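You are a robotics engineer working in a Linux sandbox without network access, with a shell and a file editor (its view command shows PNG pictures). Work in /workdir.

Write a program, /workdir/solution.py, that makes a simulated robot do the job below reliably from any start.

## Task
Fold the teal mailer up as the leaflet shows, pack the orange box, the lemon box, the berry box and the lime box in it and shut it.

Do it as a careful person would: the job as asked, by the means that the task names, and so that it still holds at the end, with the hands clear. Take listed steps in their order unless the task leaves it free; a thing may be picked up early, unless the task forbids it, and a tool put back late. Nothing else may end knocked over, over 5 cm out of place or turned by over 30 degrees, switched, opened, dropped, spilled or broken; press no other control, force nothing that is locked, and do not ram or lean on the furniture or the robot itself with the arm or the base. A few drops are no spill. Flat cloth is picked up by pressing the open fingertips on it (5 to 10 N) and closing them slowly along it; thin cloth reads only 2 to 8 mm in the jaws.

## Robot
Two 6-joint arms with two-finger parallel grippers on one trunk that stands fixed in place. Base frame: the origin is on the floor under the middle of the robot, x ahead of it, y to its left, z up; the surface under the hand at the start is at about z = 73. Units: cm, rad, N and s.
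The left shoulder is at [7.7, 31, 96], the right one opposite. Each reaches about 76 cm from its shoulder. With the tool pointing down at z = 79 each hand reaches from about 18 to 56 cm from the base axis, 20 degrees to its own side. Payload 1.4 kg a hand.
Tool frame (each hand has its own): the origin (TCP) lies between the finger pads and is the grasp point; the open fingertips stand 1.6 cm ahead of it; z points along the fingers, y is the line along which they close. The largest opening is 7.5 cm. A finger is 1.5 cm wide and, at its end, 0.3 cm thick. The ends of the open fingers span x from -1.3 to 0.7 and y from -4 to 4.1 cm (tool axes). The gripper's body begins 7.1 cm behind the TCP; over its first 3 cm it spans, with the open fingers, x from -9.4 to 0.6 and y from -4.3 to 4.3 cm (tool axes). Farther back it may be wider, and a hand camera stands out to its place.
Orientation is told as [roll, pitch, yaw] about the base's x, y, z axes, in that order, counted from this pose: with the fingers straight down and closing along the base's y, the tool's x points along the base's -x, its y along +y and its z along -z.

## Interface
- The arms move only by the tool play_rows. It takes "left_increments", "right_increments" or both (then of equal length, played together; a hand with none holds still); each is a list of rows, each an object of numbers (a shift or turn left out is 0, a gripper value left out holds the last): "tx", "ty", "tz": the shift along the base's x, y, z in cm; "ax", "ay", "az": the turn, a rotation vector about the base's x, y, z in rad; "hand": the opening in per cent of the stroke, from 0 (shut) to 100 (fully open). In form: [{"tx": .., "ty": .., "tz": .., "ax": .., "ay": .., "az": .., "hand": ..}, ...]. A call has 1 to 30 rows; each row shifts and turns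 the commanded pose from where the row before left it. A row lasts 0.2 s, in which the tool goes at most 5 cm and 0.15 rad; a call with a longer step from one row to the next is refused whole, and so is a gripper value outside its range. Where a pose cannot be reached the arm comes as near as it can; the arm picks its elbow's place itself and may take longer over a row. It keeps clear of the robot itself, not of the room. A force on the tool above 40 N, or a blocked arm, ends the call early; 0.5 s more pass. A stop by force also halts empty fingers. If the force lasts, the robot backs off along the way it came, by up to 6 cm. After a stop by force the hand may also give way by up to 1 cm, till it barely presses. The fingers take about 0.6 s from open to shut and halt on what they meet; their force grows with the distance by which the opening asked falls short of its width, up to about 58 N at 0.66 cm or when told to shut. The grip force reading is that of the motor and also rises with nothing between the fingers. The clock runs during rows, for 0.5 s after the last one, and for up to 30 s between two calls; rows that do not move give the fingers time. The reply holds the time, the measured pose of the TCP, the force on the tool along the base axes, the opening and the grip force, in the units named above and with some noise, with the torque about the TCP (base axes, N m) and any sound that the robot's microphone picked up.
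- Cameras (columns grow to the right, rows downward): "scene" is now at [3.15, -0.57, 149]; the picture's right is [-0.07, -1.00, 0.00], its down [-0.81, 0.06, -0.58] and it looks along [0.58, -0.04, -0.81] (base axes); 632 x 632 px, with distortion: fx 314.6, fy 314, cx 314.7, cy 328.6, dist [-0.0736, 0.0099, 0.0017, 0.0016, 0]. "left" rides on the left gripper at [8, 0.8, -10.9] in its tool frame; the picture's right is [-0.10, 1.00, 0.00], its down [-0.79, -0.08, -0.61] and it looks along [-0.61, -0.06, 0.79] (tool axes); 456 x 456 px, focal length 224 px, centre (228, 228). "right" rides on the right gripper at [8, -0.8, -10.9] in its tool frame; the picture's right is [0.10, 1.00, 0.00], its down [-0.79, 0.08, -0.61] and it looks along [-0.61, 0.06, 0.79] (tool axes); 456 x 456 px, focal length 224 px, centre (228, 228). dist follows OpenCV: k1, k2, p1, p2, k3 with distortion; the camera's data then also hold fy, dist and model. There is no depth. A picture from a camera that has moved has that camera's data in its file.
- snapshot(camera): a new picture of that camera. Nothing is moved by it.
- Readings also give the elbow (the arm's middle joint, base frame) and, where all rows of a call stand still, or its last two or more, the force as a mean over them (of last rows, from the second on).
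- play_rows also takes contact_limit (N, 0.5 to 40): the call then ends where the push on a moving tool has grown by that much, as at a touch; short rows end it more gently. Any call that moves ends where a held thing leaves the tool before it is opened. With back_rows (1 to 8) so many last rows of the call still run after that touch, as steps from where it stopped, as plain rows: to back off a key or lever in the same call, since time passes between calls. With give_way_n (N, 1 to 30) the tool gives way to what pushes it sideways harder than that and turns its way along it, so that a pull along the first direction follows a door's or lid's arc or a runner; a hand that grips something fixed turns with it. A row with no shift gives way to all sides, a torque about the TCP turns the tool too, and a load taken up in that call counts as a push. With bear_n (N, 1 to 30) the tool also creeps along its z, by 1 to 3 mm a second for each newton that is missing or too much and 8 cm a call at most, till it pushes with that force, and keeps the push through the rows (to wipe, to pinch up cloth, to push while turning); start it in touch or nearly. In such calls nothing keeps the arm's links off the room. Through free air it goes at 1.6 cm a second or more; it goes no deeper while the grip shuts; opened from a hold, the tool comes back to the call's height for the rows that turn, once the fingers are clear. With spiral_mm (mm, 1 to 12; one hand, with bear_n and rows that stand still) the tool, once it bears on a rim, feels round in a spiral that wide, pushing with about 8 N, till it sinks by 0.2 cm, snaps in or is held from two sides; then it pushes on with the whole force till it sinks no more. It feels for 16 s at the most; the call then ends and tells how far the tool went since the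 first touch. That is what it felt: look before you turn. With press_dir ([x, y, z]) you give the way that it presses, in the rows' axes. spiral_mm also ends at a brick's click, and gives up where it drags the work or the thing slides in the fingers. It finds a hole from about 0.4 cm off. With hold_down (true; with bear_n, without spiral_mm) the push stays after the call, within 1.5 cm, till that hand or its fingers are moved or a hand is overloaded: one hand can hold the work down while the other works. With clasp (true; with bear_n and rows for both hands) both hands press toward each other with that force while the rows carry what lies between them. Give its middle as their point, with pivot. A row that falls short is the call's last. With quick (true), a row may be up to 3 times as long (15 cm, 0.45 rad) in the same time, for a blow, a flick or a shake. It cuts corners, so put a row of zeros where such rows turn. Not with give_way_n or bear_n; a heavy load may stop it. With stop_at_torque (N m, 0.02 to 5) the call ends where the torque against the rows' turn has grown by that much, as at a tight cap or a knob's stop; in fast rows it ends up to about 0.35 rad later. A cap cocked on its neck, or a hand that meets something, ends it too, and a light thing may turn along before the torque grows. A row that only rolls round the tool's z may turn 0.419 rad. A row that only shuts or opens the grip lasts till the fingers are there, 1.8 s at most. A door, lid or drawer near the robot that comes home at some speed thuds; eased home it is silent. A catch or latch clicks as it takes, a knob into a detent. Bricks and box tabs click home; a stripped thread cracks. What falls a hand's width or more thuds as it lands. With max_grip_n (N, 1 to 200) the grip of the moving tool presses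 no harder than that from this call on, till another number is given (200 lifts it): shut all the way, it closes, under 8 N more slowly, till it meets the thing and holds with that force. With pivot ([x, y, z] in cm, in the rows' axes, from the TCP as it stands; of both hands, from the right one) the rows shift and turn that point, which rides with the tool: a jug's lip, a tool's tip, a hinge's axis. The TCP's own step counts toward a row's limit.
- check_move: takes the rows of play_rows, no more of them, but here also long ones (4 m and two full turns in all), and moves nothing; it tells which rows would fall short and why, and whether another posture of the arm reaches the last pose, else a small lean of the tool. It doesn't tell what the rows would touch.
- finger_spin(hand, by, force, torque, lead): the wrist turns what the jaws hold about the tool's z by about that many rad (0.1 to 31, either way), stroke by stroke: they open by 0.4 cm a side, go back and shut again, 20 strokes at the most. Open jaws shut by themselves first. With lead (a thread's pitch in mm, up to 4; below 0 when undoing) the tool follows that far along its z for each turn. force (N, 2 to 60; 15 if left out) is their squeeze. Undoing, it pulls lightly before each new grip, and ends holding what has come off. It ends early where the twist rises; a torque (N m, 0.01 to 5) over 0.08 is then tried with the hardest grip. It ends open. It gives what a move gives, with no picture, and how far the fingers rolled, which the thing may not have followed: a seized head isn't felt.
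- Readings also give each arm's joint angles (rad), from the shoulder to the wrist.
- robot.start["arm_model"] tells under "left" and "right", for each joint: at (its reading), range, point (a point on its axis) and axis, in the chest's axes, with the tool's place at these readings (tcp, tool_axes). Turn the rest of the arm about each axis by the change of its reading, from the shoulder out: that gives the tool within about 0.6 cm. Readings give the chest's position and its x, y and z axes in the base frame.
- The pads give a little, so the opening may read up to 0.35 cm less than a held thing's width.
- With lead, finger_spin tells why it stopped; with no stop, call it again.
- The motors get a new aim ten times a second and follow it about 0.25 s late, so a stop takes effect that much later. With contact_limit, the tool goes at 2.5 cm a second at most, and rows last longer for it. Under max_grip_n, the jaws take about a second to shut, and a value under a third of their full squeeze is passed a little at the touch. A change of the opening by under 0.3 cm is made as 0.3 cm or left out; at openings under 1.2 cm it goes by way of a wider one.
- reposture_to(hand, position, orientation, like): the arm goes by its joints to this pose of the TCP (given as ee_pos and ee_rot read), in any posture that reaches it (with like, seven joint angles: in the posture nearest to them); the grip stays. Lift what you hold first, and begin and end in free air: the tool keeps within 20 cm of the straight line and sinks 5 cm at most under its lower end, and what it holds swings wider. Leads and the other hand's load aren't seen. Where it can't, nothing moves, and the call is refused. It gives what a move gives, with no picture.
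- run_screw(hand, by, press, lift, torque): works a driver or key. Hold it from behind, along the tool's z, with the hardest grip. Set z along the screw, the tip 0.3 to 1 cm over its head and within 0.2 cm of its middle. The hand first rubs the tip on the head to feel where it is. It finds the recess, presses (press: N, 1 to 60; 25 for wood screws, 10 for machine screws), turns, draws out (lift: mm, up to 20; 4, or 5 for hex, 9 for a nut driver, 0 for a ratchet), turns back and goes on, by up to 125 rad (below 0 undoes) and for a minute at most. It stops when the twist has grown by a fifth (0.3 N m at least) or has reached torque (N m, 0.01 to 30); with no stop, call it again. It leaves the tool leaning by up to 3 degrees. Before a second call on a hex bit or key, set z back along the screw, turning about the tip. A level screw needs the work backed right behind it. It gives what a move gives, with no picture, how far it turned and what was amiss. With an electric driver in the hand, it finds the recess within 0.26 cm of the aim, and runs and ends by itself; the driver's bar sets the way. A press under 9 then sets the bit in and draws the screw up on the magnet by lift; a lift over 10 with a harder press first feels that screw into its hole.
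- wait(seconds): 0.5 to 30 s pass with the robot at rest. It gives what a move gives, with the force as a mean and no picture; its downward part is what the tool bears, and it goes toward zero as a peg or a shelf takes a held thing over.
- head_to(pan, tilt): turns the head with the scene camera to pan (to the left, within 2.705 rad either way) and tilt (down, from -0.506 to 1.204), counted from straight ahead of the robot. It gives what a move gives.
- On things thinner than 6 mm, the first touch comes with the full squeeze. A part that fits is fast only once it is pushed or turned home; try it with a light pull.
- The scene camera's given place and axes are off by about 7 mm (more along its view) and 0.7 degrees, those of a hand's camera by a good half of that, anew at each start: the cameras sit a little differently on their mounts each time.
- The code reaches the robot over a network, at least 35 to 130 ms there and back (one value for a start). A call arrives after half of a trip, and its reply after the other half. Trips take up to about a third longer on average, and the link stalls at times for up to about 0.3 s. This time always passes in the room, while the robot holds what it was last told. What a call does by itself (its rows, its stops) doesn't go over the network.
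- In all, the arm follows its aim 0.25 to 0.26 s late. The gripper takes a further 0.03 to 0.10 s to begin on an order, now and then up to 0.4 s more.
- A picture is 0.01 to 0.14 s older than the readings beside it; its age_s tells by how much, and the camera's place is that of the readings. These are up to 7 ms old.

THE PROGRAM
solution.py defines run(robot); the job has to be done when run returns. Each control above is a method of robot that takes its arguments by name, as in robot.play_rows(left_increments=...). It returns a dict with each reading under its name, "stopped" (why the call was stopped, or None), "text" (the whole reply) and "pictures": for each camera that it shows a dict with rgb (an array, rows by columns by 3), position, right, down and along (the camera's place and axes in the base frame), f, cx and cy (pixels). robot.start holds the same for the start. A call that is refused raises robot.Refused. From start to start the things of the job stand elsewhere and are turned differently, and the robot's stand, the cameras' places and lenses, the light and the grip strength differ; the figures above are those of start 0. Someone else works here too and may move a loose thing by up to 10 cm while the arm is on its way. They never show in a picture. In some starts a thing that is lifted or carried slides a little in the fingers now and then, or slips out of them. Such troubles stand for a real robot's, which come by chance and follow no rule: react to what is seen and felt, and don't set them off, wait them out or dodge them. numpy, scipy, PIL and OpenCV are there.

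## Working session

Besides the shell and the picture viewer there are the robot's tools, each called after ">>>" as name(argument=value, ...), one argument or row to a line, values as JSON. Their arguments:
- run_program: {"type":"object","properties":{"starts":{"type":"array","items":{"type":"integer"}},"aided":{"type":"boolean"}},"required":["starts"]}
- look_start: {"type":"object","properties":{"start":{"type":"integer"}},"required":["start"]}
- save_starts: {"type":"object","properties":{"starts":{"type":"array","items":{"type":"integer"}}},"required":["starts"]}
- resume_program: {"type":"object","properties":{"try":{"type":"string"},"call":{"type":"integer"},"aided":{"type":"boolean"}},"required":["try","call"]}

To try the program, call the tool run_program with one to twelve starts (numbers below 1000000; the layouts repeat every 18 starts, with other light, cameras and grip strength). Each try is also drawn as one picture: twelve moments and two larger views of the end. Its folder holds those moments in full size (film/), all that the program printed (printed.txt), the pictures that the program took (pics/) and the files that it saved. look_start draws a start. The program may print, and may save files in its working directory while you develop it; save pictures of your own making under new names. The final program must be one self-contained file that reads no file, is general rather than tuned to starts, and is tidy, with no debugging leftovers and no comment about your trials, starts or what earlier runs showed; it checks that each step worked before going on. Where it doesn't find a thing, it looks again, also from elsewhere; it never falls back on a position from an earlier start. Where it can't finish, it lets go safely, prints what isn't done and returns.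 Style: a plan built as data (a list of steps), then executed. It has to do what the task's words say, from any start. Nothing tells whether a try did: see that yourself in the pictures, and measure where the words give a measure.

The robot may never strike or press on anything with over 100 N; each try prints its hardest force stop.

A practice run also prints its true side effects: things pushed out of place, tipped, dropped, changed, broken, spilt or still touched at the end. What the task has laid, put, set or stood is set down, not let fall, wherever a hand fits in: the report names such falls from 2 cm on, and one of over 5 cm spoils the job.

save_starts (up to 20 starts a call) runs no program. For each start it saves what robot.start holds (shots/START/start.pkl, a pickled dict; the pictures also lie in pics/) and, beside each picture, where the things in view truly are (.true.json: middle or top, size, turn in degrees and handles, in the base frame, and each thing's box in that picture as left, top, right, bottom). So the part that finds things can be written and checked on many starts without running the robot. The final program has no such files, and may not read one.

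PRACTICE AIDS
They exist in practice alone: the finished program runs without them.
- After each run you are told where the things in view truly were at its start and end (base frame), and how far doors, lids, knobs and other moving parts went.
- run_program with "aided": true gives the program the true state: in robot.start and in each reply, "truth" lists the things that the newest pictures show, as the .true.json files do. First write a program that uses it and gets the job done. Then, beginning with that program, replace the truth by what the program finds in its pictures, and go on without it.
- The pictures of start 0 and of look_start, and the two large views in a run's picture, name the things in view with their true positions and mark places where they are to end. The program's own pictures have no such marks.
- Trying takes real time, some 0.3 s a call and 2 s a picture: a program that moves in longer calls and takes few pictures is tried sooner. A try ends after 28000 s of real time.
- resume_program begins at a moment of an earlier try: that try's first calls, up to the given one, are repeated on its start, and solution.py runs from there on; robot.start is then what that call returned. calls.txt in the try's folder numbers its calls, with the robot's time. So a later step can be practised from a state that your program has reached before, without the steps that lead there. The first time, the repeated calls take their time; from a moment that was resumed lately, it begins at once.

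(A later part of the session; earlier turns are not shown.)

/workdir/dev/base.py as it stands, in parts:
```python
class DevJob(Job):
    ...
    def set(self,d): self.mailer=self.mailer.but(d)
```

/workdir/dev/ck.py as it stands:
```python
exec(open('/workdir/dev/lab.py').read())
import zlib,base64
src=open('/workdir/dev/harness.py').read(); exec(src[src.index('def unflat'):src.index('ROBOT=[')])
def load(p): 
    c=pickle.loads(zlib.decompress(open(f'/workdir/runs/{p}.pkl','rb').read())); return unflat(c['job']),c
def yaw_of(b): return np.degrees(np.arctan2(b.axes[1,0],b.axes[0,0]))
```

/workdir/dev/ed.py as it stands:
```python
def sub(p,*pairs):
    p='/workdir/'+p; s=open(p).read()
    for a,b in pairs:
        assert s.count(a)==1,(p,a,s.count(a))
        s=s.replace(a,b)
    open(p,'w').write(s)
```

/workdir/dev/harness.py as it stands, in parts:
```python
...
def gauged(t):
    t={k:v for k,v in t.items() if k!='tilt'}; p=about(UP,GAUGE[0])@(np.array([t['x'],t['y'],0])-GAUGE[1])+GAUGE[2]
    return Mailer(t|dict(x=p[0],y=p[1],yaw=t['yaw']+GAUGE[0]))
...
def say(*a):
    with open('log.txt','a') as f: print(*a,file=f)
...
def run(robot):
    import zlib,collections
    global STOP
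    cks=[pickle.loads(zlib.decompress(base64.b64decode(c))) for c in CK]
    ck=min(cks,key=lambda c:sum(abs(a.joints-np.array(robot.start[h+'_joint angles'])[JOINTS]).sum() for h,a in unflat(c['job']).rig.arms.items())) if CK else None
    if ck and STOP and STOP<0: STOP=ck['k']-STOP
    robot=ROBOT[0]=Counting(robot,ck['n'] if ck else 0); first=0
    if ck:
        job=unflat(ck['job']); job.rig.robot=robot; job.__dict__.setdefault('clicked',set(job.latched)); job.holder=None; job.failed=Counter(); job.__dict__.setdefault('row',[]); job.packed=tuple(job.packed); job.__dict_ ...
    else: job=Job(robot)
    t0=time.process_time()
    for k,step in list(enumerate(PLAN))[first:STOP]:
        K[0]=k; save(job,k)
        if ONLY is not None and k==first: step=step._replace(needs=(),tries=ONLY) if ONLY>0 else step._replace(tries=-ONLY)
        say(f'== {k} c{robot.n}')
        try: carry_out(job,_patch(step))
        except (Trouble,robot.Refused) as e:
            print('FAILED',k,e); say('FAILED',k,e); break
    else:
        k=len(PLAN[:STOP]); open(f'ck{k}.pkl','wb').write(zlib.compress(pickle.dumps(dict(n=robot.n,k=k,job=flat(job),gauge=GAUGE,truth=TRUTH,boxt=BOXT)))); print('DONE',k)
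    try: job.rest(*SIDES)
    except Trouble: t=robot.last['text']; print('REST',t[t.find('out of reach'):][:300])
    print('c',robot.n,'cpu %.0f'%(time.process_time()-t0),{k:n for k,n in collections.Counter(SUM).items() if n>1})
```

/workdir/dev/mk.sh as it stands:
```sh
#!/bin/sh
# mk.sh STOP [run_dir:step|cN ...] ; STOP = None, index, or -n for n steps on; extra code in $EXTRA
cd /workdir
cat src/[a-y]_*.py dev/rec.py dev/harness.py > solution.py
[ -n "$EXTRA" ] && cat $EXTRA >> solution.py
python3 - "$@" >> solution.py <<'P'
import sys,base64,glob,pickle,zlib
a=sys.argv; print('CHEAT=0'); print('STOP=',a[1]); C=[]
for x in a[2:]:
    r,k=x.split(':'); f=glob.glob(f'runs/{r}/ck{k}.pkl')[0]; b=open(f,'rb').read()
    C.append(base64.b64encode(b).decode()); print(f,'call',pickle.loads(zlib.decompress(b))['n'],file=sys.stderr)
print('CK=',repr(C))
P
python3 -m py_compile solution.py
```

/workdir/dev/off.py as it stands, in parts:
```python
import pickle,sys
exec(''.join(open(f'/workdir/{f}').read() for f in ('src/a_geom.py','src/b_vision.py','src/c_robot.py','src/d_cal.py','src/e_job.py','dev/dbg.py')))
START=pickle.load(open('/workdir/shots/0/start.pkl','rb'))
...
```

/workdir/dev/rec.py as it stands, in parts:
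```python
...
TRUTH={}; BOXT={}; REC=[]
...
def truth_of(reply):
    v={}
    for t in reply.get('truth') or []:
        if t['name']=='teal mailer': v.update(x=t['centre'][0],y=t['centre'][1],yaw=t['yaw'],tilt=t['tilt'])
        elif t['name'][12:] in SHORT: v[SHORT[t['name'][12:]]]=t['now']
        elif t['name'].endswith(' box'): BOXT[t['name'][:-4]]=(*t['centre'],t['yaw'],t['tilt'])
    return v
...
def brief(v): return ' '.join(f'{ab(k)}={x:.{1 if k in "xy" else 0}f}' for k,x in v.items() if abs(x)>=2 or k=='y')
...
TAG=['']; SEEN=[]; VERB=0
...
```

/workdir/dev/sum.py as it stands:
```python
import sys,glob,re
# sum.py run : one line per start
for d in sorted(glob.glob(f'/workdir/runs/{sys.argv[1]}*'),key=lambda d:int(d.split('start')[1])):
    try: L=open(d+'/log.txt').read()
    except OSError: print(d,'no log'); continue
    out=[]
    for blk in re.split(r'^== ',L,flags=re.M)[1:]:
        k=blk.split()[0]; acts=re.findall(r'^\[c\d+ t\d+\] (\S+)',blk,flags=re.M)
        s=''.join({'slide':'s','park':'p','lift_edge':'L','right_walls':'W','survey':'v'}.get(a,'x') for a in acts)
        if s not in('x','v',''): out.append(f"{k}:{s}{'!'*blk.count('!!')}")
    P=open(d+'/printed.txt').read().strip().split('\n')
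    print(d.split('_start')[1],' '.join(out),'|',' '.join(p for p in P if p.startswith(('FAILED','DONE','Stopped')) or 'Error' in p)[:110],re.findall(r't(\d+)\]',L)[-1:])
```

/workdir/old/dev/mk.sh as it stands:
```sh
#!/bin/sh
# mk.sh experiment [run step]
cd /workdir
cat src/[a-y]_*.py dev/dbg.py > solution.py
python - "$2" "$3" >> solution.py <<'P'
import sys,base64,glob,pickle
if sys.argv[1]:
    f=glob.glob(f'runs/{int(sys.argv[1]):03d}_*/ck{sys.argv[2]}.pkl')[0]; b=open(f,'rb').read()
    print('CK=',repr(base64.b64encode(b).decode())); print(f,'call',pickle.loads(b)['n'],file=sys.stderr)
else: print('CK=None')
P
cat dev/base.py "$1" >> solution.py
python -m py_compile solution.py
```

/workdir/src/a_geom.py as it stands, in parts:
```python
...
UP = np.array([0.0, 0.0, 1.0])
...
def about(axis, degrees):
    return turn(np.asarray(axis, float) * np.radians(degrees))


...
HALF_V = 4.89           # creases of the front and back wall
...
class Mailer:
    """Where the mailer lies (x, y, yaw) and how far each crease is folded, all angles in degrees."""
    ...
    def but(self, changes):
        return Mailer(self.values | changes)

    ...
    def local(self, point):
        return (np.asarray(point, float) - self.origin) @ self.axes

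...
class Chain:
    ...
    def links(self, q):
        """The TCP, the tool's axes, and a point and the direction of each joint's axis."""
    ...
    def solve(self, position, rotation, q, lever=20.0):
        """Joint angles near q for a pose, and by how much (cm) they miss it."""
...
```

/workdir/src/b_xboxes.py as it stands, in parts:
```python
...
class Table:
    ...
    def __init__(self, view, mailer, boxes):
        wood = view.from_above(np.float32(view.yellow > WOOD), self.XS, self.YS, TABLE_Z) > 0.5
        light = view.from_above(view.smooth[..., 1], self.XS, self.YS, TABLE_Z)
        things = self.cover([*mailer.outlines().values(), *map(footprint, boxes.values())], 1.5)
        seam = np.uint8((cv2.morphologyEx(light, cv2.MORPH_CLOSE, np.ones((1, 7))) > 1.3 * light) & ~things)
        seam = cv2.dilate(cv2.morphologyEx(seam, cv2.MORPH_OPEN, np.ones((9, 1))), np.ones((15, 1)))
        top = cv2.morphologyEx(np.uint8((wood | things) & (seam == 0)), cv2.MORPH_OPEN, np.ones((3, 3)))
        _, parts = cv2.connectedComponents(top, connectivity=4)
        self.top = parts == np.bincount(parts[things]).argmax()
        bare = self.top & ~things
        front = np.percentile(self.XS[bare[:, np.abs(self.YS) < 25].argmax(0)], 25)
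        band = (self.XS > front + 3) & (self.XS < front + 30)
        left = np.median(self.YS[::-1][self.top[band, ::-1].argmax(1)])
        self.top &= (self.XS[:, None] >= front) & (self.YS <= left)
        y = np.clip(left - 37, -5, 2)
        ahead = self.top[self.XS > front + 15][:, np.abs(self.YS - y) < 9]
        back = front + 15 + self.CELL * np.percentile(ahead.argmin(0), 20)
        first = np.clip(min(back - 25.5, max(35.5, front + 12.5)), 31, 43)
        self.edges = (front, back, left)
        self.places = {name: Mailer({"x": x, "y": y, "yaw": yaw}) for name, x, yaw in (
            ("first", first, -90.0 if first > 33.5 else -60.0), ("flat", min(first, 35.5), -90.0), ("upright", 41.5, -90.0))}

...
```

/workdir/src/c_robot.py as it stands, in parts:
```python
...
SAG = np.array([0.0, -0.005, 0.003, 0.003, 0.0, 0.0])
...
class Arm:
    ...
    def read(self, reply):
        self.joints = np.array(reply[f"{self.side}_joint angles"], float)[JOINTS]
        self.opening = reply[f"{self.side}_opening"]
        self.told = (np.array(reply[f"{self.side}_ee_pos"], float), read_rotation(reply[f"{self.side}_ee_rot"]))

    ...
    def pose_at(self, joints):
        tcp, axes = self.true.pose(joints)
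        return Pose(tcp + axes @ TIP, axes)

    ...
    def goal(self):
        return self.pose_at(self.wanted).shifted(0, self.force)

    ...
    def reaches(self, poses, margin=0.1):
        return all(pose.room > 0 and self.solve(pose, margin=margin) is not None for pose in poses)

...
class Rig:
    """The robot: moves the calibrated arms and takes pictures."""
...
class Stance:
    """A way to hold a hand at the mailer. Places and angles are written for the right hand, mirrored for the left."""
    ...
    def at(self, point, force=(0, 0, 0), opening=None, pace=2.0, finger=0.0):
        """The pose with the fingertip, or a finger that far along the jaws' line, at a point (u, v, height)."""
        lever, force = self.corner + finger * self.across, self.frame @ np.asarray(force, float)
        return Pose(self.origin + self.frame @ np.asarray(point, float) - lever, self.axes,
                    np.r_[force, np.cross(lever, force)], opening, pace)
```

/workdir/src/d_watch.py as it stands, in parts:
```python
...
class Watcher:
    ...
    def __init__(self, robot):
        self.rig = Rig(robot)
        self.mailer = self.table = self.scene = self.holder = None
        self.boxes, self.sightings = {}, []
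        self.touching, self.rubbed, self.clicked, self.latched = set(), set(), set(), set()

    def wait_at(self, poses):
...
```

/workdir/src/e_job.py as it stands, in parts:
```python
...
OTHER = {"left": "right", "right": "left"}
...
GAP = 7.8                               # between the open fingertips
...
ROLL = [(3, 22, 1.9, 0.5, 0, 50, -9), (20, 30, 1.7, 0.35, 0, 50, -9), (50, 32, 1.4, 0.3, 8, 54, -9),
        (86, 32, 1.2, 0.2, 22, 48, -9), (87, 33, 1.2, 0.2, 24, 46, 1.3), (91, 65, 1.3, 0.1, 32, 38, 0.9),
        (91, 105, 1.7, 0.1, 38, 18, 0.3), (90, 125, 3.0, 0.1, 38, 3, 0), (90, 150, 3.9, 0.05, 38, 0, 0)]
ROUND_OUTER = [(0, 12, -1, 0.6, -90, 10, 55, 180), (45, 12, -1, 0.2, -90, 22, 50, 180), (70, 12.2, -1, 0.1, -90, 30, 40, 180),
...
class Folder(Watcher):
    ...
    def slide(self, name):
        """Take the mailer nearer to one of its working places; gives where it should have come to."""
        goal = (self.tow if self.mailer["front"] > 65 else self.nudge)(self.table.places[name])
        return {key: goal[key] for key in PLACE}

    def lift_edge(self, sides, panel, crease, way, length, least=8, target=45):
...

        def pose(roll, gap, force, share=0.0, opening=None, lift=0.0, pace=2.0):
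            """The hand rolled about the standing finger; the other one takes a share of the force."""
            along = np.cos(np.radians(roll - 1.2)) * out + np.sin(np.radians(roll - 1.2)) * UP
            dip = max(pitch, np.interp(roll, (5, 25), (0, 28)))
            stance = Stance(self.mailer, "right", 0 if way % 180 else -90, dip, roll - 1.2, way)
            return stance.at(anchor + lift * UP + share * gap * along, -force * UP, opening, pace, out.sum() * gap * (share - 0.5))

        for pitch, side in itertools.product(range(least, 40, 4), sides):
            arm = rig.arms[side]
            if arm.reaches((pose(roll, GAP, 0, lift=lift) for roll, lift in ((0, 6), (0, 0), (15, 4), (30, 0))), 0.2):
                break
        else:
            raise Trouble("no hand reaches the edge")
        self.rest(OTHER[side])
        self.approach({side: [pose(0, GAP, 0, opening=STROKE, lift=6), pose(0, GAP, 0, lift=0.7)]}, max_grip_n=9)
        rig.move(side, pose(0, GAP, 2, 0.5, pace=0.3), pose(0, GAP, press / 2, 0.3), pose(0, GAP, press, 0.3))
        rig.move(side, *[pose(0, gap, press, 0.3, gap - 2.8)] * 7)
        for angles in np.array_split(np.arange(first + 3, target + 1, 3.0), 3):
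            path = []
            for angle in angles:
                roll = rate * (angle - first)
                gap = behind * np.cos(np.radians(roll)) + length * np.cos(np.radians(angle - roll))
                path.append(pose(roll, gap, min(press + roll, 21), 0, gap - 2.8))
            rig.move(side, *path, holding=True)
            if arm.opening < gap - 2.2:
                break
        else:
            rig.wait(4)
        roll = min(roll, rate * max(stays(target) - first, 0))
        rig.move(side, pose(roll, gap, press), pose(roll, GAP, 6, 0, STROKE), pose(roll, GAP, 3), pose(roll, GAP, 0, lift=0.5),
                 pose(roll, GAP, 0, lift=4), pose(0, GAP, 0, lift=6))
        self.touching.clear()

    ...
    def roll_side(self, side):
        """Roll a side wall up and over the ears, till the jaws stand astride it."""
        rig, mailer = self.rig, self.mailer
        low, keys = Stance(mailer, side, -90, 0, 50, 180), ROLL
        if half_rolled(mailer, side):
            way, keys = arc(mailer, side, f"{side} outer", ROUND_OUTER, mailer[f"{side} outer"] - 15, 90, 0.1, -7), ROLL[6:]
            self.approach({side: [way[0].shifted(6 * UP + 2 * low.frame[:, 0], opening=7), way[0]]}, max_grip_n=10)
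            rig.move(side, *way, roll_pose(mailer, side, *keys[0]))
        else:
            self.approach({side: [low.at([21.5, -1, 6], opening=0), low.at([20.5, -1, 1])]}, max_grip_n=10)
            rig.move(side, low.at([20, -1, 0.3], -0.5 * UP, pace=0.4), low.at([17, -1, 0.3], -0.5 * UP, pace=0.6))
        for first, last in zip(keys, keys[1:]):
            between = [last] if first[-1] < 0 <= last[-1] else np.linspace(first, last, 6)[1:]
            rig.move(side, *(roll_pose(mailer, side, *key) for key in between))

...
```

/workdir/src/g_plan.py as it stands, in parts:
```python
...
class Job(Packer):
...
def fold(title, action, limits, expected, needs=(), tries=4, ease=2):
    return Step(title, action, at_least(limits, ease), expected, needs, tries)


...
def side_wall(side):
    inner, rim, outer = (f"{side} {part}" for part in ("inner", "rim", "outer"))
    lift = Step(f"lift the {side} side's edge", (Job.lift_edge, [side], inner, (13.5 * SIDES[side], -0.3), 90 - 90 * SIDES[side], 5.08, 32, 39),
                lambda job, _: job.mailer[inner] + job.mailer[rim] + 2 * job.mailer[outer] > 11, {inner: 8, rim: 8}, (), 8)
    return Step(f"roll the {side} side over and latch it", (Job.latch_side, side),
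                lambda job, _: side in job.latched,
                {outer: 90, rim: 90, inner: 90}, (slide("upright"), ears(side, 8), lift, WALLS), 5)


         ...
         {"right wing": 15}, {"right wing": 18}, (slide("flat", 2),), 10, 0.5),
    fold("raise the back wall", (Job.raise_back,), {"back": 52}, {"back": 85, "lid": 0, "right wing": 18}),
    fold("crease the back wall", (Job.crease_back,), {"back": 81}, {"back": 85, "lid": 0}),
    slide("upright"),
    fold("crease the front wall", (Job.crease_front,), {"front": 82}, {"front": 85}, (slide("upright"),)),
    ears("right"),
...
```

```bash
cd /workdir && cat > /tmp/r.py <<'E'
exec(open('/workdir/dev/ck.py').read())
def test(job,m):
    arm=job.rig.arms['right']; way=-90; out=about(UP,way)[:,0]; anchor=np.r_[3,-HALF_V,0.1]-2*out
    def pose(roll,gap,force,pitch,share=0.,lift=0.):
        along=np.cos(np.radians(roll-1.2))*out+np.sin(np.radians(roll-1.2))*UP
        dip=max(pitch,np.interp(roll,(5,25),(0,28)))
        return Stance(m,'right',0,dip,roll-1.2,way).at(anchor+lift*UP+share*gap*along,-force*UP,None,2,out.sum()*gap*(share-.5))
    res=[]
    for pitch in range(8,40,4):
        ok=arm.reaches((pose(r,GAP,0,pitch,lift=l) for r,l in((0,6),(0,0),(15,4),(30,0))),0.2)
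        p=pose(0,GAP,14,pitch,.3); q=arm.solve(p)
        if q is None: res.append('-'); continue
        arm.wanted,arm.force=q,p.force; aim=arm.pose_at(q+arm.bend-SAG)
        pts=arm.true.links(q+arm.bend-SAG)[2]
        res.append(f"{pitch}{'*' if ok else ''}:{p.room:.1f}/{aim.room:.1f} w{pts[3].round(0)[::2]}")
    print(round(m['x'],1),round(m['y'],1),round(m['yaw']),*res[:6])
for p in ('156_start29/ckc123','156_start29/ckc139','156_start31/ckc123','156_start42/ckc207','156_start45/ckc163'):
    job,c=load(p); test(job,job.mailer)
job,c=load('156_start31/ckc123')
for y in (2,-1,-4):
    for yaw in (-60,-50): test(job,job.mailer.but(dict(y=y,yaw=yaw)))
E
python3 /tmp/r.py
```

```text
30.7 -5.2 -60 8:-1.9/-3.7 w[24. 97.] 12:-1.6/-3.4 w[25. 97.] 16:-1.3/-3.1 w[25. 97.] 20:-0.9/-2.7 w[26. 97.] 24:-0.6/-2.3 w[27. 97.] 28:-0.2/-1.8 w[27. 97.]
30.4 -5.4 -60 8:-2.1/-3.9 w[24. 97.] 12:-1.8/-3.6 w[24. 97.] 16:-1.5/-3.3 w[25. 97.] 20:-1.2/-2.9 w[26. 97.] 24:-0.8/-2.5 w[26. 97.] 28:-0.4/-2.0 w[27. 97.]
32.1 2.2 -59 8:-0.4/-2.1 w[26. 96.] 12:-0.2/-1.9 w[26. 97.] 16*:0.2/-1.6 w[27. 97.] 20*:0.5/-1.2 w[27. 97.] 24*:0.9/-0.8 w[28. 96.] 28*:1.3/-0.4 w[28. 96.]
33.8 -1.3 -56 8*:1.4/-0.6 w[28. 97.] 12*:1.7/-0.3 w[28. 97.] 16*:2.0/0.1 w[29. 97.] 20*:2.4/0.6 w[30. 97.] 24*:2.8/1.1 w[30. 97.] 28*:3.2/1.6 w[31. 96.]
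32.2 -1.0 -63 8:-0.4/-2.2 w[25. 97.] 12:-0.2/-2.0 w[26. 97.] 16*:0.1/-1.7 w[26. 97.] 20*:0.4/-1.4 w[27. 97.] 24*:0.8/-1.1 w[27. 97.] 28*:1.1/-0.7 w[28. 96.]
32.1 2 -60 8:-0.4/-2.1 w[26. 96.] 12:-0.2/-1.9 w[26. 97.] 16*:0.1/-1.6 w[27. 97.] 20*:0.5/-1.3 w[27. 97.] 24*:0.8/-0.9 w[28. 97.] 28*:1.2/-0.5 w[28. 96.]
32.1 2 -50 8*:0.1/-1.7 w[26. 96.] 12*:0.4/-1.4 w[27. 97.] 16*:0.8/-0.9 w[28. 97.] 20*:1.3/-0.4 w[29. 97.] 24*:1.7/0.1 w[30. 96.] 28*:2.2/0.7 w[31. 96.]
32.1 -1 -60 8:-0.4/-2.2 w[26. 97.] 12:-0.2/-1.9 w[26. 97.] 16*:0.1/-1.6 w[27. 97.] 20*:0.5/-1.3 w[27. 97.] 24*:0.8/-0.9 w[28. 97.] 28*:1.2/-0.5 w[28. 97.]
32.1 -1 -50 8*:0.1/-1.8 w[27. 97.] 12*:0.4/-1.4 w[27. 97.] 16*:0.8/-0.9 w[28. 97.] 20*:1.3/-0.4 w[29. 97.] 24*:1.7/0.2 w[30. 97.] 28*:2.2/0.8 w[31. 97.]
32.1 -4 -60 8:-0.4/-2.2 w[26. 97.] 12:-0.2/-2.0 w[26. 97.] 16*:0.1/-1.6 w[27. 97.] 20*:0.5/-1.3 w[27. 97.] 24*:0.8/-0.9 w[28. 97.] 28*:1.2/-0.4 w[29. 97.]
32.1 -4 -50 8*:0.1/-1.8 w[27. 97.] 12*:0.4/-1.4 w[27. 97.] 16*:0.8/-0.9 w[28. 97.] 20*:1.3/-0.4 w[29. 97.] 24*:1.7/0.2 w[30. 97.] 28*:2.2/0.8 w[31. 97.]
```

```bash
cd /workdir && for r in 30 40 45; do echo ROT $r; ROT=$r python3 dev/dry.py "33.5,-5 34.4,-5 35.4,2" lift_edge 2>&1 | grep -v "inner\|wing"; done; cat >> /tmp/r.py <<'E'
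print()
for x,y,yaw in ((33.5,-5,-50),(34.4,-5,-45),(34.5,2,-50),(35.5,2,-50),(35.5,2,-90),(35.5,-5,-90),(34.5,-5,-90)): test(job,job.mailer.but(dict(x=x,y=y,yaw=yaw)))
E
python3 /tmp/r.py | tail -7; python3 dev/sum.py 152
```

```text
ROT 30
x0,y0 33.5 -5.0 0 0
x0,y0 34.4 -5.0 0 0
x0,y0 35.4 2.0 0 0
   lift_edge ['right'] front {'r.-j3': -14.0}
ROT 40
x0,y0 33.5 -5.0 0 0
   lift_edge ['right'] front {'r.-j3': -13.6}
x0,y0 34.4 -5.0 0 0
   lift_edge ['right'] front {'r.-j3': -13.9}
x0,y0 35.4 2.0 0 0
   lift_edge ['right'] front {'no hand reaches the edge': 0.0}
ROT 45
x0,y0 33.5 -5.0 0 0
   lift_edge ['right'] front {'no hand reaches the edge': 0.0}
x0,y0 34.4 -5.0 0 0
   lift_edge ['right'] front {'no hand reaches the edge': 0.0}
x0,y0 35.4 2.0 0 0
   lift_edge ['right'] front {'no hand reaches the edge': 0.0}
33.5 -5 -50 8*:1.5/-0.5 w[28. 97.] 12*:1.8/-0.1 w[29. 97.] 16*:2.2/0.4 w[30. 97.] 20*:2.7/1.0 w[31. 97.] 24*:3.1/1.6 w[32. 97.] 28*:3.6/2.2 w[33. 97.]
34.4 -5 -45 8:2.8/0.7 w[29. 97.] 12:3.2/1.2 w[30. 97.] 16:3.6/1.8 w[31. 97.] 20:4.1/2.5 w[33. 97.] 24:4.6/3.2 w[34. 97.] 28:5.1/3.9 w[35. 96.]
34.5 2 -50 8:2.5/0.5 w[29. 96.] 12:2.8/0.9 w[30. 96.] 16:3.2/1.4 w[30. 96.] 20:3.7/1.9 w[31. 96.] 24:4.1/2.4 w[32. 96.] 28:4.6/3.0 w[33. 96.]
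35.5 2 -50 8:3.5/1.5 w[30. 96.] 12:3.8/1.8 w[31. 96.] 16:4.2/2.3 w[31. 96.] 20:4.7/2.8 w[32. 96.] 24:5.1/3.4 w[33. 96.] 28:5.6/4.0 w[34. 96.]
35.5 2 -90 8*:3.7/1.9 w[27. 96.] 12*:3.7/1.7 w[27. 96.] 16*:3.7/1.4 w[27. 96.] 20*:3.7/1.2 w[27. 96.] 24*:3.7/1.0 w[26. 96.] 28*:3.7/0.7 w[26. 96.]
35.5 -5 -90 8*:3.7/1.8 w[27. 97.] 12*:3.7/1.6 w[27. 97.] 16*:3.7/1.3 w[27. 97.] 20*:3.7/1.1 w[27. 97.] 24*:3.7/0.9 w[26. 97.] 28*:3.7/0.6 w[26. 97.]
34.5 -5 -90 8*:2.7/0.9 w[26. 97.] 12*:2.7/0.6 w[26. 97.] 16*:2.7/0.4 w[26. 97.] 20*:2.7/0.2 w[26. 97.] 24*:2.7/-0.1 w[25. 97.] 28*:2.7/-0.3 w[25. 97.]
29 1:pppppppppppp!!!!!!!!!! | FAILED 1 could not move the boxes aside ['267']
30 1:pppps 4:LL 5:L 8:s 9:xsx 10:xsx 13:LWx 14:LLLx 16:sx | DONE 26 ['1486']
31 1:ppss 4:LLLLLLLLLL!!!!!!!!!! | FAILED 4 could not lift the front wall's edge ['254']
36 1:pps 4:LLLL! 5:LL 8:s 10:xsx 13:LWx 14:Lx 20:xsx | DONE 26 ['1445']
37 1:pppss 4:LLLL 5:sLL 8:s 9:xsxsx 13:LLWx 14:sLLx 16:xx! | DONE 26 ['1557']
38 1:pppss 4:LLLL 5:L 8:s 13:LWxWxsWx 14:sLxssssssssssLxssssssssssssss!! | FAILED 14 could not slide the mailer to its place ['1748']
39 1:pps! 4:LLLsLL 5:sL 8:s 9:xsx 12:sx 13:LLWx! 14:LLx 15:px 22:sx | DONE 26 ['1530']
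40 1:psss! 4:LL 5:sL 8:s 9:xx 13:LLLWx! 14:Lx! 15:px 16:sx 19:xx 21:sx | DONE 26 ['1518']
41 1:pps 4:LLLL 5:L 8:s 13:sLWx 14:LLLx! 15:sx 20:sx | DONE 26 ['1379']
42 1:ppppssppsss! 4:LLLLLLLLLL!!!!!!!!!! | FAILED 4 could not lift the front wall's edge ['413']
43 1:ppps 4:LLLLL 5:LL 8:s 13:LLWx 14:Lx 15:sxpx! 20:sx | DONE 26 ['1512']
44 1:ppppss 4:LLL 5:L 8:s 13:LWx 14:Lx 15:sx 17:sx | DONE 26 ['1338']
```

```bash
cd /workdir && cat > /tmp/e.py <<'E'
exec(open('/workdir/dev/ed.py').read())
sub('src/e_job.py',('''        for pitch, side in itertools.product(range(least, 40, 4), sides):
            arm = rig.arms[side]
            if arm.reaches((pose(roll, GAP, 0, lift=lift) for roll, lift in ((0, 6), (0, 0), (15, 4), (30, 0))), 0.2):
                break
''','''        for room, pitch, side in itertools.product((1.2, 0.6, 0), range(least, 40, 4), sides):
            arm, poses = rig.arms[side], [pose(roll, GAP, 0, lift=lift) for roll, lift in ((0, 0), (0, 6), (15, 4), (30, 0))]
            if poses[0].room > room and arm.reaches(poses, 0.2):
                break
'''))
sub('src/b_xboxes.py',('''        self.places = {name: Mailer({"x": x, "y": y, "yaw": yaw}) for name, x, yaw in (
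            ("first", first, -90.0 if first > 33.5 else -60.0), ("flat", min(first, 35.5), -90.0), ("upright", 41.5, -90.0))}''',
'''        cramped = first <= 33.5
        self.places = {name: Mailer({"x": x, "y": y, "yaw": yaw}) for name, x, yaw in (
            ("first", first + 0.8 * cramped, -90.0 + 30 * cramped), ("flat", min(first, 35.5), -90.0), ("upright", 41.5, -90.0))}'''))
sub('src/g_plan.py',('''{"back": 85, "lid": 0, "right wing": 18}),
    fold("crease the back wall", (Job.crease_back,), {"back": 81}, {"back": 85, "lid": 0}),
    slide("upright"),
''','''{"back": 85, "lid": 0, "right wing": 18}, (slide("flat", 2),)),
    slide("upright"),
    fold("crease the back wall", (Job.crease_back,), {"back": 78}, {"back": 85, "lid": 0}, (slide("upright"),)),
'''))
E
python3 /tmp/e.py; python3 dev/dry.py "35.5,-5 35.5,2,3,1.3" raise_back crease_back; grep -h -A1 "raise_back\|] slide upright" runs/15[26]*/log.txt | grep -o " back=[0-9]*" | sort | uniq -c | tr '\n' ' '; for f in runs/15[26]*/log.txt; do sed -n '/== 6/,/== 13/p' $f | grep -o " back=[0-9]*\|== [0-9]*" | tr '\n' ' ' | sed 's/== /|/g; s/back=//g'; echo; done
```

```text
x0,y0 35.5 -5.0 0 0
x0,y0 35.5 2.0 3.0 1.3
   raise_back {'r~right wing': 1.5}
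      2  back=60       1  back=69       2  back=79       6  back=81       5  back=82       3  back=83       2  back=84       3  back=85       6  back=86       3  back=87       2  back=88       1  back=90 
|6  88 |7 |8  82 |9  81 |10  76  75 |11  77 |12  86 |13 

|6  85 |7 |8  79 |9 |10  75  75 |11  73 |12  85 |13 
|6  85 |7 |8  82 |9  81 |10  76 |11  75 |12  85 |13 
|6  88 |7 |8  84 |9 |10  76 |11  76 |12  85 |13 
|6  86 |7 |8  83 |9  82 |10  76 |11  75 |12  86 |13 
|6  86 |7 |8  81 |9 |10  74 |11  73 |12  85 |13 
|6  86 |7 |8  81 |9 |10  74 |11  75 |12  84 |13 

|6  86 |7 |8  82 |9 |10  75 |11  76 |12  86 |13 
|6  87 |7 |8  83 |9  81 |10  75 |11  75 |12  87 |13 
|6  40  69 |7  74  75  77  78 |8  69 |9 |10  58  60  55  58  58 |11  53 |12  54  55  56  57 

|6  87 |7 |8  82 |9 |10  76 |11  79 |12  86 |13 
|6  85 |7 |8  79 |9 |10  74 |11  73 |12  85 |13 
|6  87 |7 |8  83 |9 |10  76 |11  77 |12  86 |13 
|6  0  86 |7 |8  81 |9 |10  72 |11  75 |12  86 |13 
|6  84 |7 |8  81 |9 |10  76 |11  74 |12  84 |13 
|6  86 |7 |8  81 |9 |10  73 |11  75 |12  85 |13 
```

```bash
cd /workdir && sed -i 's/(Job.crease_back,), {"back": 78}/(Job.crease_back,), {"back": 76}/' src/g_plan.py && cat > /tmp/x.py <<'E'
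_mv=Rig.move
def mv(rig,side,*poses,**o):
    try: _mv(rig,side,*poses,**o)
    finally:
        if TAG[0].startswith('latch_side') and side==TAG[0].split()[1]:
            t={}
            for c in ('scene',OTHER[side]): rig.robot.snapshot(camera=c); t.update(truth_of(rig.robot.last))
            m=gauged(TRUTH); a=rig.arms[side]; f=lambda v,p=1:','.join(f'{x:.{p}f}' for x in v)
            say('  ',rig.robot.n,f"{f(m.local(a.pose.tip))} e{f((a.pose.tip-a.goal.tip)@m.axes)} o{a.opening:.2f}",brief({k:t[k] for k in t if k.startswith(side) and k.split()[1] in('outer','rim','inner')}))
Rig.move=mv
ONLY=1
E
EXTRA=/tmp/x.py sh dev/mk.sh -1 156_start50:c428 156_start50:c410; for f in runs/15[26]*/log.txt; do grep -A1 "lift_edge .* inner" $f | grep -- "->" | sed 's/.*  o[0-9.]* z[-0-9.]* a\([-0-9]*\)  o[0-9.]* z[-0-9.]* a\([-0-9]*\) *->/\1>\2/' | grep -o "^[-0-9]*>[-0-9]*\| [lr][ori]=[-0-9]*" | grep -v "=90" | tr '\n' ' '; echo; done
```

```text
27>13  rr=8  ri=8 -1>-1  lr=-2  li=-2 27>13  lr=3  li=3 

23>11  lr=-0  li=-0  rr=6  ri=6 31>15  lr=9  li=9 
-1>-1  rr=-1  ri=-1 23>12  rr=6  ri=7 -0>-0  lr=-1  li=0 30>11  lr=5  li=5 
23>10  rr=6  ri=6 26>12  lr=8  li=8 33>16  lr=11  li=11 
26>12  rr=6  ri=6 24>11  lr=6  li=6 
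-1>-1  rr=-2  ri=-1 36>17  rr=8  ri=8 
24>10  rr=7  ri=7 22>9  lr=5  li=5 33>15  lr=8  li=8 

7>7  rr=3  ri=3 35>17  rr=8  ri=8 25>12  lr=5  li=5 
26>12  lr=-2  li=-1  rr=8  ri=8 21>10  lr=6  li=6 


24>10  lr=1  li=1  rr=1  ri=1 37>20  rr=7  ri=7 23>12  lr=5  li=5 39>19  lr=10  li=10 
28>13  rr=5  ri=6 0>0  lr=-1  li=-1 23>11  lr=4  li=4 
32>15  rr=8  ri=8 28>10  lr=7  li=7 
20>9  rr=6  ri=6 32>12  lr=0  li=-1 46>19  lr=5  li=4 
-0>-0  rr=-2  ri=-2 5>5  rr=3  ri=3 31>15  rr=7  ri=7 28>12  lr=6  li=6 
25>11  lo=3  rr=4  ri=4 39>19  rr=11  ri=11 34>16  lr=5  li=6 runs/156_start50/ckc428.pkl call 428
runs/156_start50/ckc410.pkl call 410
```

>>> resume_program(
  try="156_start50",
  call=428,
  aided=true,
)

```text
start 50: the program ran to its end; ended at 982 s after 126 calls; force stops 1, the hardest at 40 N; side effects: none; picture: runs/158_start50/film.png
truly, at the start (base frame, cm): teal mailer middle [32.0, 9.6, 73.1], turned -52.0 degrees; orange box middle [37.8, 31.5, 74.0], turned 98.0 degrees; teal mailer inside top [32.3, 9.8, 73.2], turned -52.0 degrees; lemon box middle [40.1, -31.8, 73.9], turned -134.0 degrees; berry box middle [56.4, 33.3, 73.9], turned 43.0 degrees; lime box middle [56.9, -20.8, 73.9], turned 138.0 degrees; teal mailer left back ear middle [31.4, 22.0, 73.1], turned to 0.0 degrees (shut 90.0, open 0.0); teal mailer back wall middle [37.8, 14.2, 73.1], turned to -0.0 degrees (shut 90.0, open 0.0); teal mailer left lid wing middle [37.9, 26.0, 73.1], turned to -0.0 degrees (shut 90.0, open 0.0); teal mailer left outer wall middle [25.3, 18.1, 73.1], turned to 0.0 degrees (shut 90.0, open 0.0); teal mailer left wall top middle [23.6, 20.3, 73.1], turned to 0.0 degrees (shut 90.0, open 0.0); teal mailer lid middle [43.5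, 18.6, 73.1], turned to -0.0 degrees (shut 90.0, open 0.0); teal mailer left inner wall middle [22.0, 22.4, 73.1], turned to 0.0 degrees (shut 90.0, open 0.0); teal mailer left front ear middle [20.0, 13.1, 73.1], turned to -0.0 degrees (shut 90.0, open 0.0); teal mailer tuck flap middle [49.0, 22.9, 73.1], turned to 0.0 degrees (shut 90.0, open 0.0); teal mailer front wall middle [26.2, 5.1, 73.1], turned to -0.0 degrees (shut 90.0, open 0.0)
truly, at the end (base frame, cm): teal mailer middle [42.1, 0.7, 73.1], turned -87.0 degrees; orange box middle [36.5, 34.7, 73.9], turned -180.0 degrees; teal mailer inside top [42.5, 0.8, 73.2], turned -87.0 degrees; lemon box middle [40.1, -31.8, 73.9], turned -134.0 degrees; berry box middle [56.4, 33.3, 73.9], turned 43.0 degrees; lime box middle [51.7, -26.2, 73.9], turned -179.0 degrees; cracked liner middle [44.5, -44.0, 81.7], turned 90.0 degrees; flask cup middle [42.5, -60.0, 89.6], turned -90.0 degrees; flask casing middle [42.5, -60.0, 80.5], turned -90.0 degrees; mill crank middle [44.0, 55.3, 76.1], turned -90.0 degrees; domed thumb nut middle [50.0, 52.0, 75.0], turned 90.0 degrees; ring burr middle [38.5, 63.5, 74.3], turned -120.0 degrees; parts board middle [50.0, 55.0, 74.1], turned -90.0 degrees; setting wheel middle [50.0, 58.3, 74.4], turned 90.0 degrees; teal mailer left wall top middle [41.4, 12.1, 77.3], turned to 32.7 degrees (shut 90.0, open 0.0); mill spindle middle [56.0, 58.5, 80.0], turned 90.0 degrees
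truly, parts that move: teal mailer left back ear turns from 90 (shut) to 0 (open) degrees: 0 at the start, -8.2 to 143.4 on the way, 86 at the end; teal mailer back wall turns from 90 (shut) to 0 (open) degrees: -0 at the start, -0.1 to 144.5 on the way, 88.6 at the end; teal mailer left lid wing turns from 90 (shut) to 0 (open) degrees: -0 at the start, -0 to 0.3 on the way, 0.2 at the end; teal mailer left outer wall turns from 90 (shut) to 0 (open) degrees: 0 at the start, -3.2 to 90.5 on the way, 52 at the end; teal mailer left wall top turns from 90 (shut) to 0 (open) degrees: 0 at the start, -1.4 to 63.4 on the way, 32.7 at the end; teal mailer lid turns from 90 (shut) to 0 (open) degrees: -0 at the start, -0.5 to 6.9 on the way, 0.3 at the end; teal mailer left inner wall turns from 90 (shut) to 0 (open) degrees: 0 at the start, 0 to 142.9 on the way, 84 at the end; teal mailer left front ear turns from 90 (shut) to 0 (open) degrees: -0 at the start, -27.6 to 154.7 on the way, 88.9 at the end
FAILED 14 could not roll the left side over and latch it
c 554 cpu 6 {}
```

```bash
cd /workdir && cat runs/$(ls runs | tail -1)/log.txt | cut -c1-160
```

```text
== 14 c429
[c429 t871] latch_side left
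   444 -16.9,-1.5,0.3 e-0.0,-0.2,0.0 o0.00 li=25 lr=2
   447 -14.8,-1.5,3.2 e-0.1,-0.3,0.2 o0.00 li=37 lr=8 lo=16
   450 -12.3,-1.1,5.8 e-0.0,-0.3,0.1 o0.00 li=36 lr=8 lo=45
   453 -8.2,-1.1,7.1 e0.1,-0.4,0.2 o0.00 li=34 lr=7 lo=81
   456 -8.7,-1.0,6.6 e0.2,-0.3,0.5 o2.20 li=35 lr=7 lo=82
   459 -8.0,-1.1,5.5 e0.1,-0.4,0.2 o3.22 lr=12 li=45 lo=90
   462 -7.4,-0.8,4.9 e-0.0,-0.1,0.2 o2.64 lr=15 li=87 lo=90
   465 -7.1,-0.9,3.8 e-0.3,-0.1,0.1 o2.93 li=118 lr=12 lo=85
   468 -6.9,-0.8,2.3 e0.1,0.1,0.2 o2.64 li=136 lo=89 lr=11
   471 -7.1,-0.1,0.3 e0.1,-0.5,-0.2 o2.64 lo=90 li=143 lr=11
   474 -6.9,-0.0,1.0 e0.3,-0.5,-0.2 o2.64 li=143 lo=90 lr=9
   480 -8.0,0.4,1.3 e0.0,-0.1,-0.0 o0.55 lo=90 li=127 lr=52
   483 -8.0,0.4,1.3 e0.0,-0.1,-0.0 o0.58 lo=90 li=126 lr=54
   486 -8.6,-0.4,0.3 e-0.6,-0.8,-1.0 o0.61 lo=90 li=124 lr=56
   489 -7.2,0.7,1.1 e0.2,0.2,0.3 o2.41 li=120 lo=89 lr=40
   492 -7.0,0.8,1.6 e0.2,0.4,0.3 o2.41 li=118 lo=89 lr=38
   498 -7.9,0.5,1.2 e-0.0,0.1,-0.1 o0.55 lo=90 li=127 lr=52
   501 -7.9,0.5,1.2 e-0.0,0.0,-0.1 o0.58 lo=90 li=125 lr=54
     STOP 502 stopped in row 7 (left hand): the arm was blocked; the comma ([41.11, 9.41, 73.92], [0.8, -2.0, 0.1], 0.64)
   505 -7.9,-0.0,0.2 e0.0,0.0,0.0 o0.61 lo=90 li=124 lr=55
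   508 -6.9,0.2,0.8 e0.2,-0.2,0.0 o2.44 li=118 lo=89 lr=40
   511 -6.9,0.1,1.2 e0.0,-0.2,-0.1 o2.44 li=119 lo=89 lr=38
   515 -7.9,0.3,1.4 e-0.2,-0.1,0.1 o0.55 li=127 lo=90 lr=53
   518 -7.9,0.3,1.4 e-0.2,0.0,0.1 o0.58 li=126 lo=90 lr=54
   521 -8.5,-0.4,0.3 e-0.8,-0.7,-1.0 o0.61 lo=90 li=123 lr=57
   524 -7.1,0.2,0.7 e0.0,-0.2,-0.1 o2.41 li=118 lo=89 lr=41
   527 -7.0,0.2,1.3 e-0.1,-0.2,0.0 o2.41 li=118 lo=89 lr=39
   533 -7.9,0.3,1.3 e-0.2,0.1,-0.0 o0.55 lo=90 li=127 lr=53
   536 -7.9,0.3,1.2 e-0.2,0.0,-0.1 o0.58 lo=90 li=125 lr=54
   539 -8.5,-0.5,-0.0 e-0.8,-0.8,-1.3 o0.64 lo=90 li=116 lr=63
   542 -7.3,0.4,0.7 e-0.2,0.0,-0.1 o2.41 lo=89 li=117 lr=46
   545 -7.7,-3.9,8.8 e-0.0,0.1,-0.0 o2.41 li=84 lr=33
     -> front=94 back=88 tuck=3 lfe=90 lbe=87 lo=52 lr=57 li=57 lw=3 rfe=90 rbe=90 ro=90 rr=90 ri=90 x=43.1 y=0.8 yaw=-87 ERR lr+24 li-27
FAILED 14 could not roll the left side over and latch it
```

>>> resume_program(
  try="156_start50",
  call=410,
  aided=true,
)

```text
start 50: the program ran to its end; ended at 911 s after 73 calls; force stops 1, the hardest at 40 N; side effects: none; picture: runs/159_start50/film.png
truly, at the start (base frame, cm): teal mailer middle [32.0, 9.6, 73.1], turned -52.0 degrees; orange box middle [37.8, 31.5, 74.0], turned 98.0 degrees; teal mailer inside top [32.3, 9.8, 73.2], turned -52.0 degrees; lemon box middle [40.1, -31.8, 73.9], turned -134.0 degrees; berry box middle [56.4, 33.3, 73.9], turned 43.0 degrees; lime box middle [56.9, -20.8, 73.9], turned 138.0 degrees; teal mailer left back ear middle [31.4, 22.0, 73.1], turned to 0.0 degrees (shut 90.0, open 0.0); teal mailer back wall middle [37.8, 14.2, 73.1], turned to -0.0 degrees (shut 90.0, open 0.0); teal mailer left lid wing middle [37.9, 26.0, 73.1], turned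 to -0.0 degrees (shut 90.0, open 0.0); teal mailer left outer wall middle [25.3, 18.1, 73.1], turned to 0.0 degrees (shut 90.0, open 0.0); teal mailer left wall top middle [23.6, 20.3, 73.1], turned to 0.0 degrees (shut 90.0, open 0.0); teal mailer lid middle [43.5, 18.6, 73.1], turned to -0.0 degrees (shut 90.0, open 0.0); teal mailer left inner wall middle [22.0, 22.4, 73.1], turned to 0.0 degrees (shut 90.0, open 0.0); teal mailer left front ear middle [20.0, 13.1, 73.1], turned to -0.0 degrees (shut 90.0, open 0.0); teal mailer tuck flap middle [49.0, 22.9, 73.1], turned to 0.0 degrees (shut 90.0, open 0.0); teal mailer front wall middle [26.2, 5.1, 73.1], turned to -0.0 degrees (shut 90.0, open 0.0)
truly, at the end (base frame, cm): teal mailer middle [41.9, 1.2, 73.1], turned -87.0 degrees; orange box middle [36.5, 34.7, 73.9], turned -180.0 degrees; teal mailer inside top [42.3, 1.2, 73.2], turned -87.0 degrees; lemon box middle [40.1, -31.8, 73.9], turned -134.0 degrees; berry box middle [56.4, 33.3, 73.9], turned 43.0 degrees; lime box middle [51.7, -26.2, 73.9], turned -179.0 degrees; cracked liner middle [44.5, -44.0, 81.7], turned 90.0 degrees; flask cup middle [42.5, -60.0, 89.6], turned -90.0 degrees; flask casing middle [42.5, -60.0, 80.5], turned -90.0 degrees; mill crank middle [44.0, 55.3, 76.1], turned -90.0 degrees; domed thumb nut middle [50.0, 52.0, 75.0], turned 90.0 degrees; ring burr middle [38.5, 63.5, 74.3], turned -120.0 degrees; parts board middle [50.0, 55.0, 74.1], turned -90.0 degrees; setting wheel middle [50.0, 58.3, 74.4], turned 90.0 degrees; teal mailer left lid wing middle [46.4, 10.7, 83.0], turned to 0.2 degrees (shut 90.0, open 0.0); mill spindle middle [56.0, 58.5, 80.0], turned 90.0 degrees
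truly, parts that move: teal mailer left back ear turns from 90 (shut) to 0 (open) degrees: 0 at the start, -8.2 to 143.4 on the way, 89.4 at the end; teal mailer back wall turns from 90 (shut) to 0 (open) degrees: -0 at the start, -0.1 to 144.5 on the way, 89.3 at the end; teal mailer left lid wing turns from 90 (shut) to 0 (open) degrees: -0 at the start, -0 to 0.3 on the way, 0.2 at the end; teal mailer left outer wall turns from 90 (shut) to 0 (open) degrees: 0 at the start, -3.2 to 90.5 on the way, 89.5 at the end; teal mailer left wall top turns from 90 (shut) to 0 (open) degrees: 0 at the start, -1.4 to 103.3 on the way, 95.1 at the end; teal mailer lid turns from 90 (shut) to 0 (open) degrees: -0 at the start, -0.5 to 6.9 on the way, 0.5 at the end; teal mailer left inner wall turns from 90 (shut) to 0 (open) degrees: 0 at the start, 0 to 107.1 on the way, 84.1 at the end; teal mailer left front ear turns from 90 (shut) to 0 (open) degrees: -0 at the start, -27.6 to 154.7 on the way, 89.4 at the end
DONE 15
c 483 cpu 5 {}
```

```bash
cd /workdir && cat runs/$(ls runs | tail -1)/log.txt | cut -c1-160; grep -h "rim turns\|wall top turns" -o runs/156*/printed.txt | head -1; for f in runs/15[26]*/log.txt; do grep -A6 "] latch_side" $f | grep -o "heard [0-9]*\|^\[c[0-9]*" | tr -d '[c' | tr '\n' ' ' | awk '{for(i=1;i<NF;i++) if($(i+1)=="heard") printf "%d ", $(i+2)-$i; printf "; "}'; done
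```

```text
== 14 c411
[c411 t839] latch_side left
   425 -17.1,-1.3,0.1 e-0.2,-0.1,-0.2 o0.00 li=20 lr=3
   428 -14.8,-1.3,3.2 e-0.2,-0.0,0.2 o0.00 li=30 lr=10 lo=16
   431 -12.2,-0.9,5.9 e0.1,-0.1,0.2 o0.00 li=24 lr=7 lo=50
   434 -8.2,-1.0,7.0 e0.1,-0.2,0.1 o0.00 li=23 lr=6 lo=85
   437 -8.6,-0.9,6.6 e0.4,-0.1,0.6 o2.20 li=22 lr=5 lo=88
   440 -8.0,-1.0,5.6 e0.1,-0.2,0.3 o3.22 lr=17 li=38 lo=90
   443 -7.4,-1.0,5.0 e0.0,-0.1,0.2 o2.81 lr=56 li=41 lo=90
   446 -6.8,-0.7,3.8 e-0.0,0.1,0.2 o3.13 lr=83 li=39 lo=87
   449 -6.9,-0.4,2.4 e0.1,0.4,0.4 o2.52 li=45 lr=102 lo=90
   452 -7.1,0.3,0.6 e0.1,-0.2,0.0 o2.52 li=55 lo=90 lr=103
   455 -7.0,0.4,1.4 e0.2,-0.0,-0.1 o2.55 li=51 lo=90 lr=102
   461 -8.0,0.5,1.7 e-0.0,-0.0,0.2 o0.58 li=107 lo=90 lr=73
   464 -8.0,0.4,1.7 e-0.1,0.0,0.2 o0.64 li=107 lo=90 lr=73
     STOP 465 stopped in row 7 (left hand): the arm was blocked; the comma ([40.97, 9.92, 74.28], [0.8, -0.5, 0.1], 0.64)
     heard 465 click
   468 -8.0,0.0,0.7 e0.0,0.0,0.0 o0.64 li=84 lo=90 lr=97
   471 -7.0,0.2,1.2 e0.1,-0.0,0.2 o2.44 li=84 lo=90 lr=95
   474 -7.9,-4.3,8.9 e-0.1,-0.3,0.0 o2.44 lr=95 li=84
     -> front=94 back=88 lid=3 lfe=93 lbe=94 lo=88 lr=88 li=88 lw=3 rfe=90 rbe=90 ro=90 rr=90 ri=90 x=42.8 y=1.3 yaw=-87 ERR front+5 lr-8
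26 27 ; 24 27 ; 22 29 ; ; 28 29 ; 28 28 ; 26 27 ; 25 26 ; 24 29 ; 28 28 ; 28 27 ; 27 29 ; 25 ; 25 29 ; 28 29 ; 
```

```bash
cd /workdir && cat > /tmp/e.py <<'E'
exec(open('/workdir/dev/ed.py').read())
sub('src/e_job.py',('''(86, 32, 1.2, 0.2, 22, 48, -9), (87, 33, 1.2, 0.2, 24, 46, 1.3), (91, 65, 1.3, 0.1, 32, 38, 0.9),
        (91, 105, 1.7, 0.1, 38, 18, 0.3)''','''(86, 32, 1.1, 0.2, 22, 48, -9), (87, 33, 0.9, 0.2, 24, 46, 1.3), (91, 65, 0.9, 0.1, 32, 38, 0.9),
        (91, 105, 1.3, 0.1, 38, 18, 0.3)'''),
('''        for angles in np.array_split(np.arange(first + 3, target + 1, 3.0), 3):
''','''        for stage, angles in enumerate(np.array_split(np.arange(first + 3, target + 1, 3.0), 3)):
'''),
('''            if arm.opening < gap - 2.2:
                break
''','''            if arm.opening < gap - 2.2:
                break
            if stage:
                self.lifted.add(panel)
'''),
('''        low, keys = Stance(mailer, side, -90, 0, 50, 180), ROLL
''','''        low, keys = Stance(mailer, side, -90, 0, 50, 180), ROLL
        self.lifted.discard(f"{side} inner")
'''))
sub('src/d_watch.py',('''        self.touching, self.rubbed, self.clicked, self.latched = set(), set(), set(), set()
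''','''        self.touching, self.lifted, self.rubbed, self.clicked, self.latched = set(), set(), set(), set(), set()
'''))
sub('src/g_plan.py',('''lambda job, _: job.mailer[inner] + job.mailer[rim] + 2 * job.mailer[outer] > 11, {inner: 8, rim: 8}, (), 8)''',
'''lambda job, _: inner in job.lifted or job.mailer[inner] + job.mailer[rim] + 2 * job.mailer[outer] > 11,
                {inner: 8, rim: 8}, (), 8)'''))
sub('dev/harness.py',("job.__dict__.setdefault('rubbed',set());","job.__dict__.setdefault('rubbed',set()); job.__dict__.setdefault('lifted',set());"))
E
python3 /tmp/e.py; cp /tmp/x.py dev/peekroll.py; EXTRA=/tmp/x.py sh dev/mk.sh -1 156_start50:c428; grep -h "] latch_side" runs/156_start{42,45,46,51,52}/log.txt | tr '\n' ' '
```

```text
[c535 t1041] latch_side right [c607 t1173] latch_side left [c430 t848] latch_side right [c500 t970] latch_side left [c454 t891] latch_side right [c509 t991] latch_side left [c463 t870] latch_side right [c552 t1022] latch_side left [c363 t731] latch_side right [c438 t858] latch_side left runs/156_start50/ckc428.pkl call 428
```

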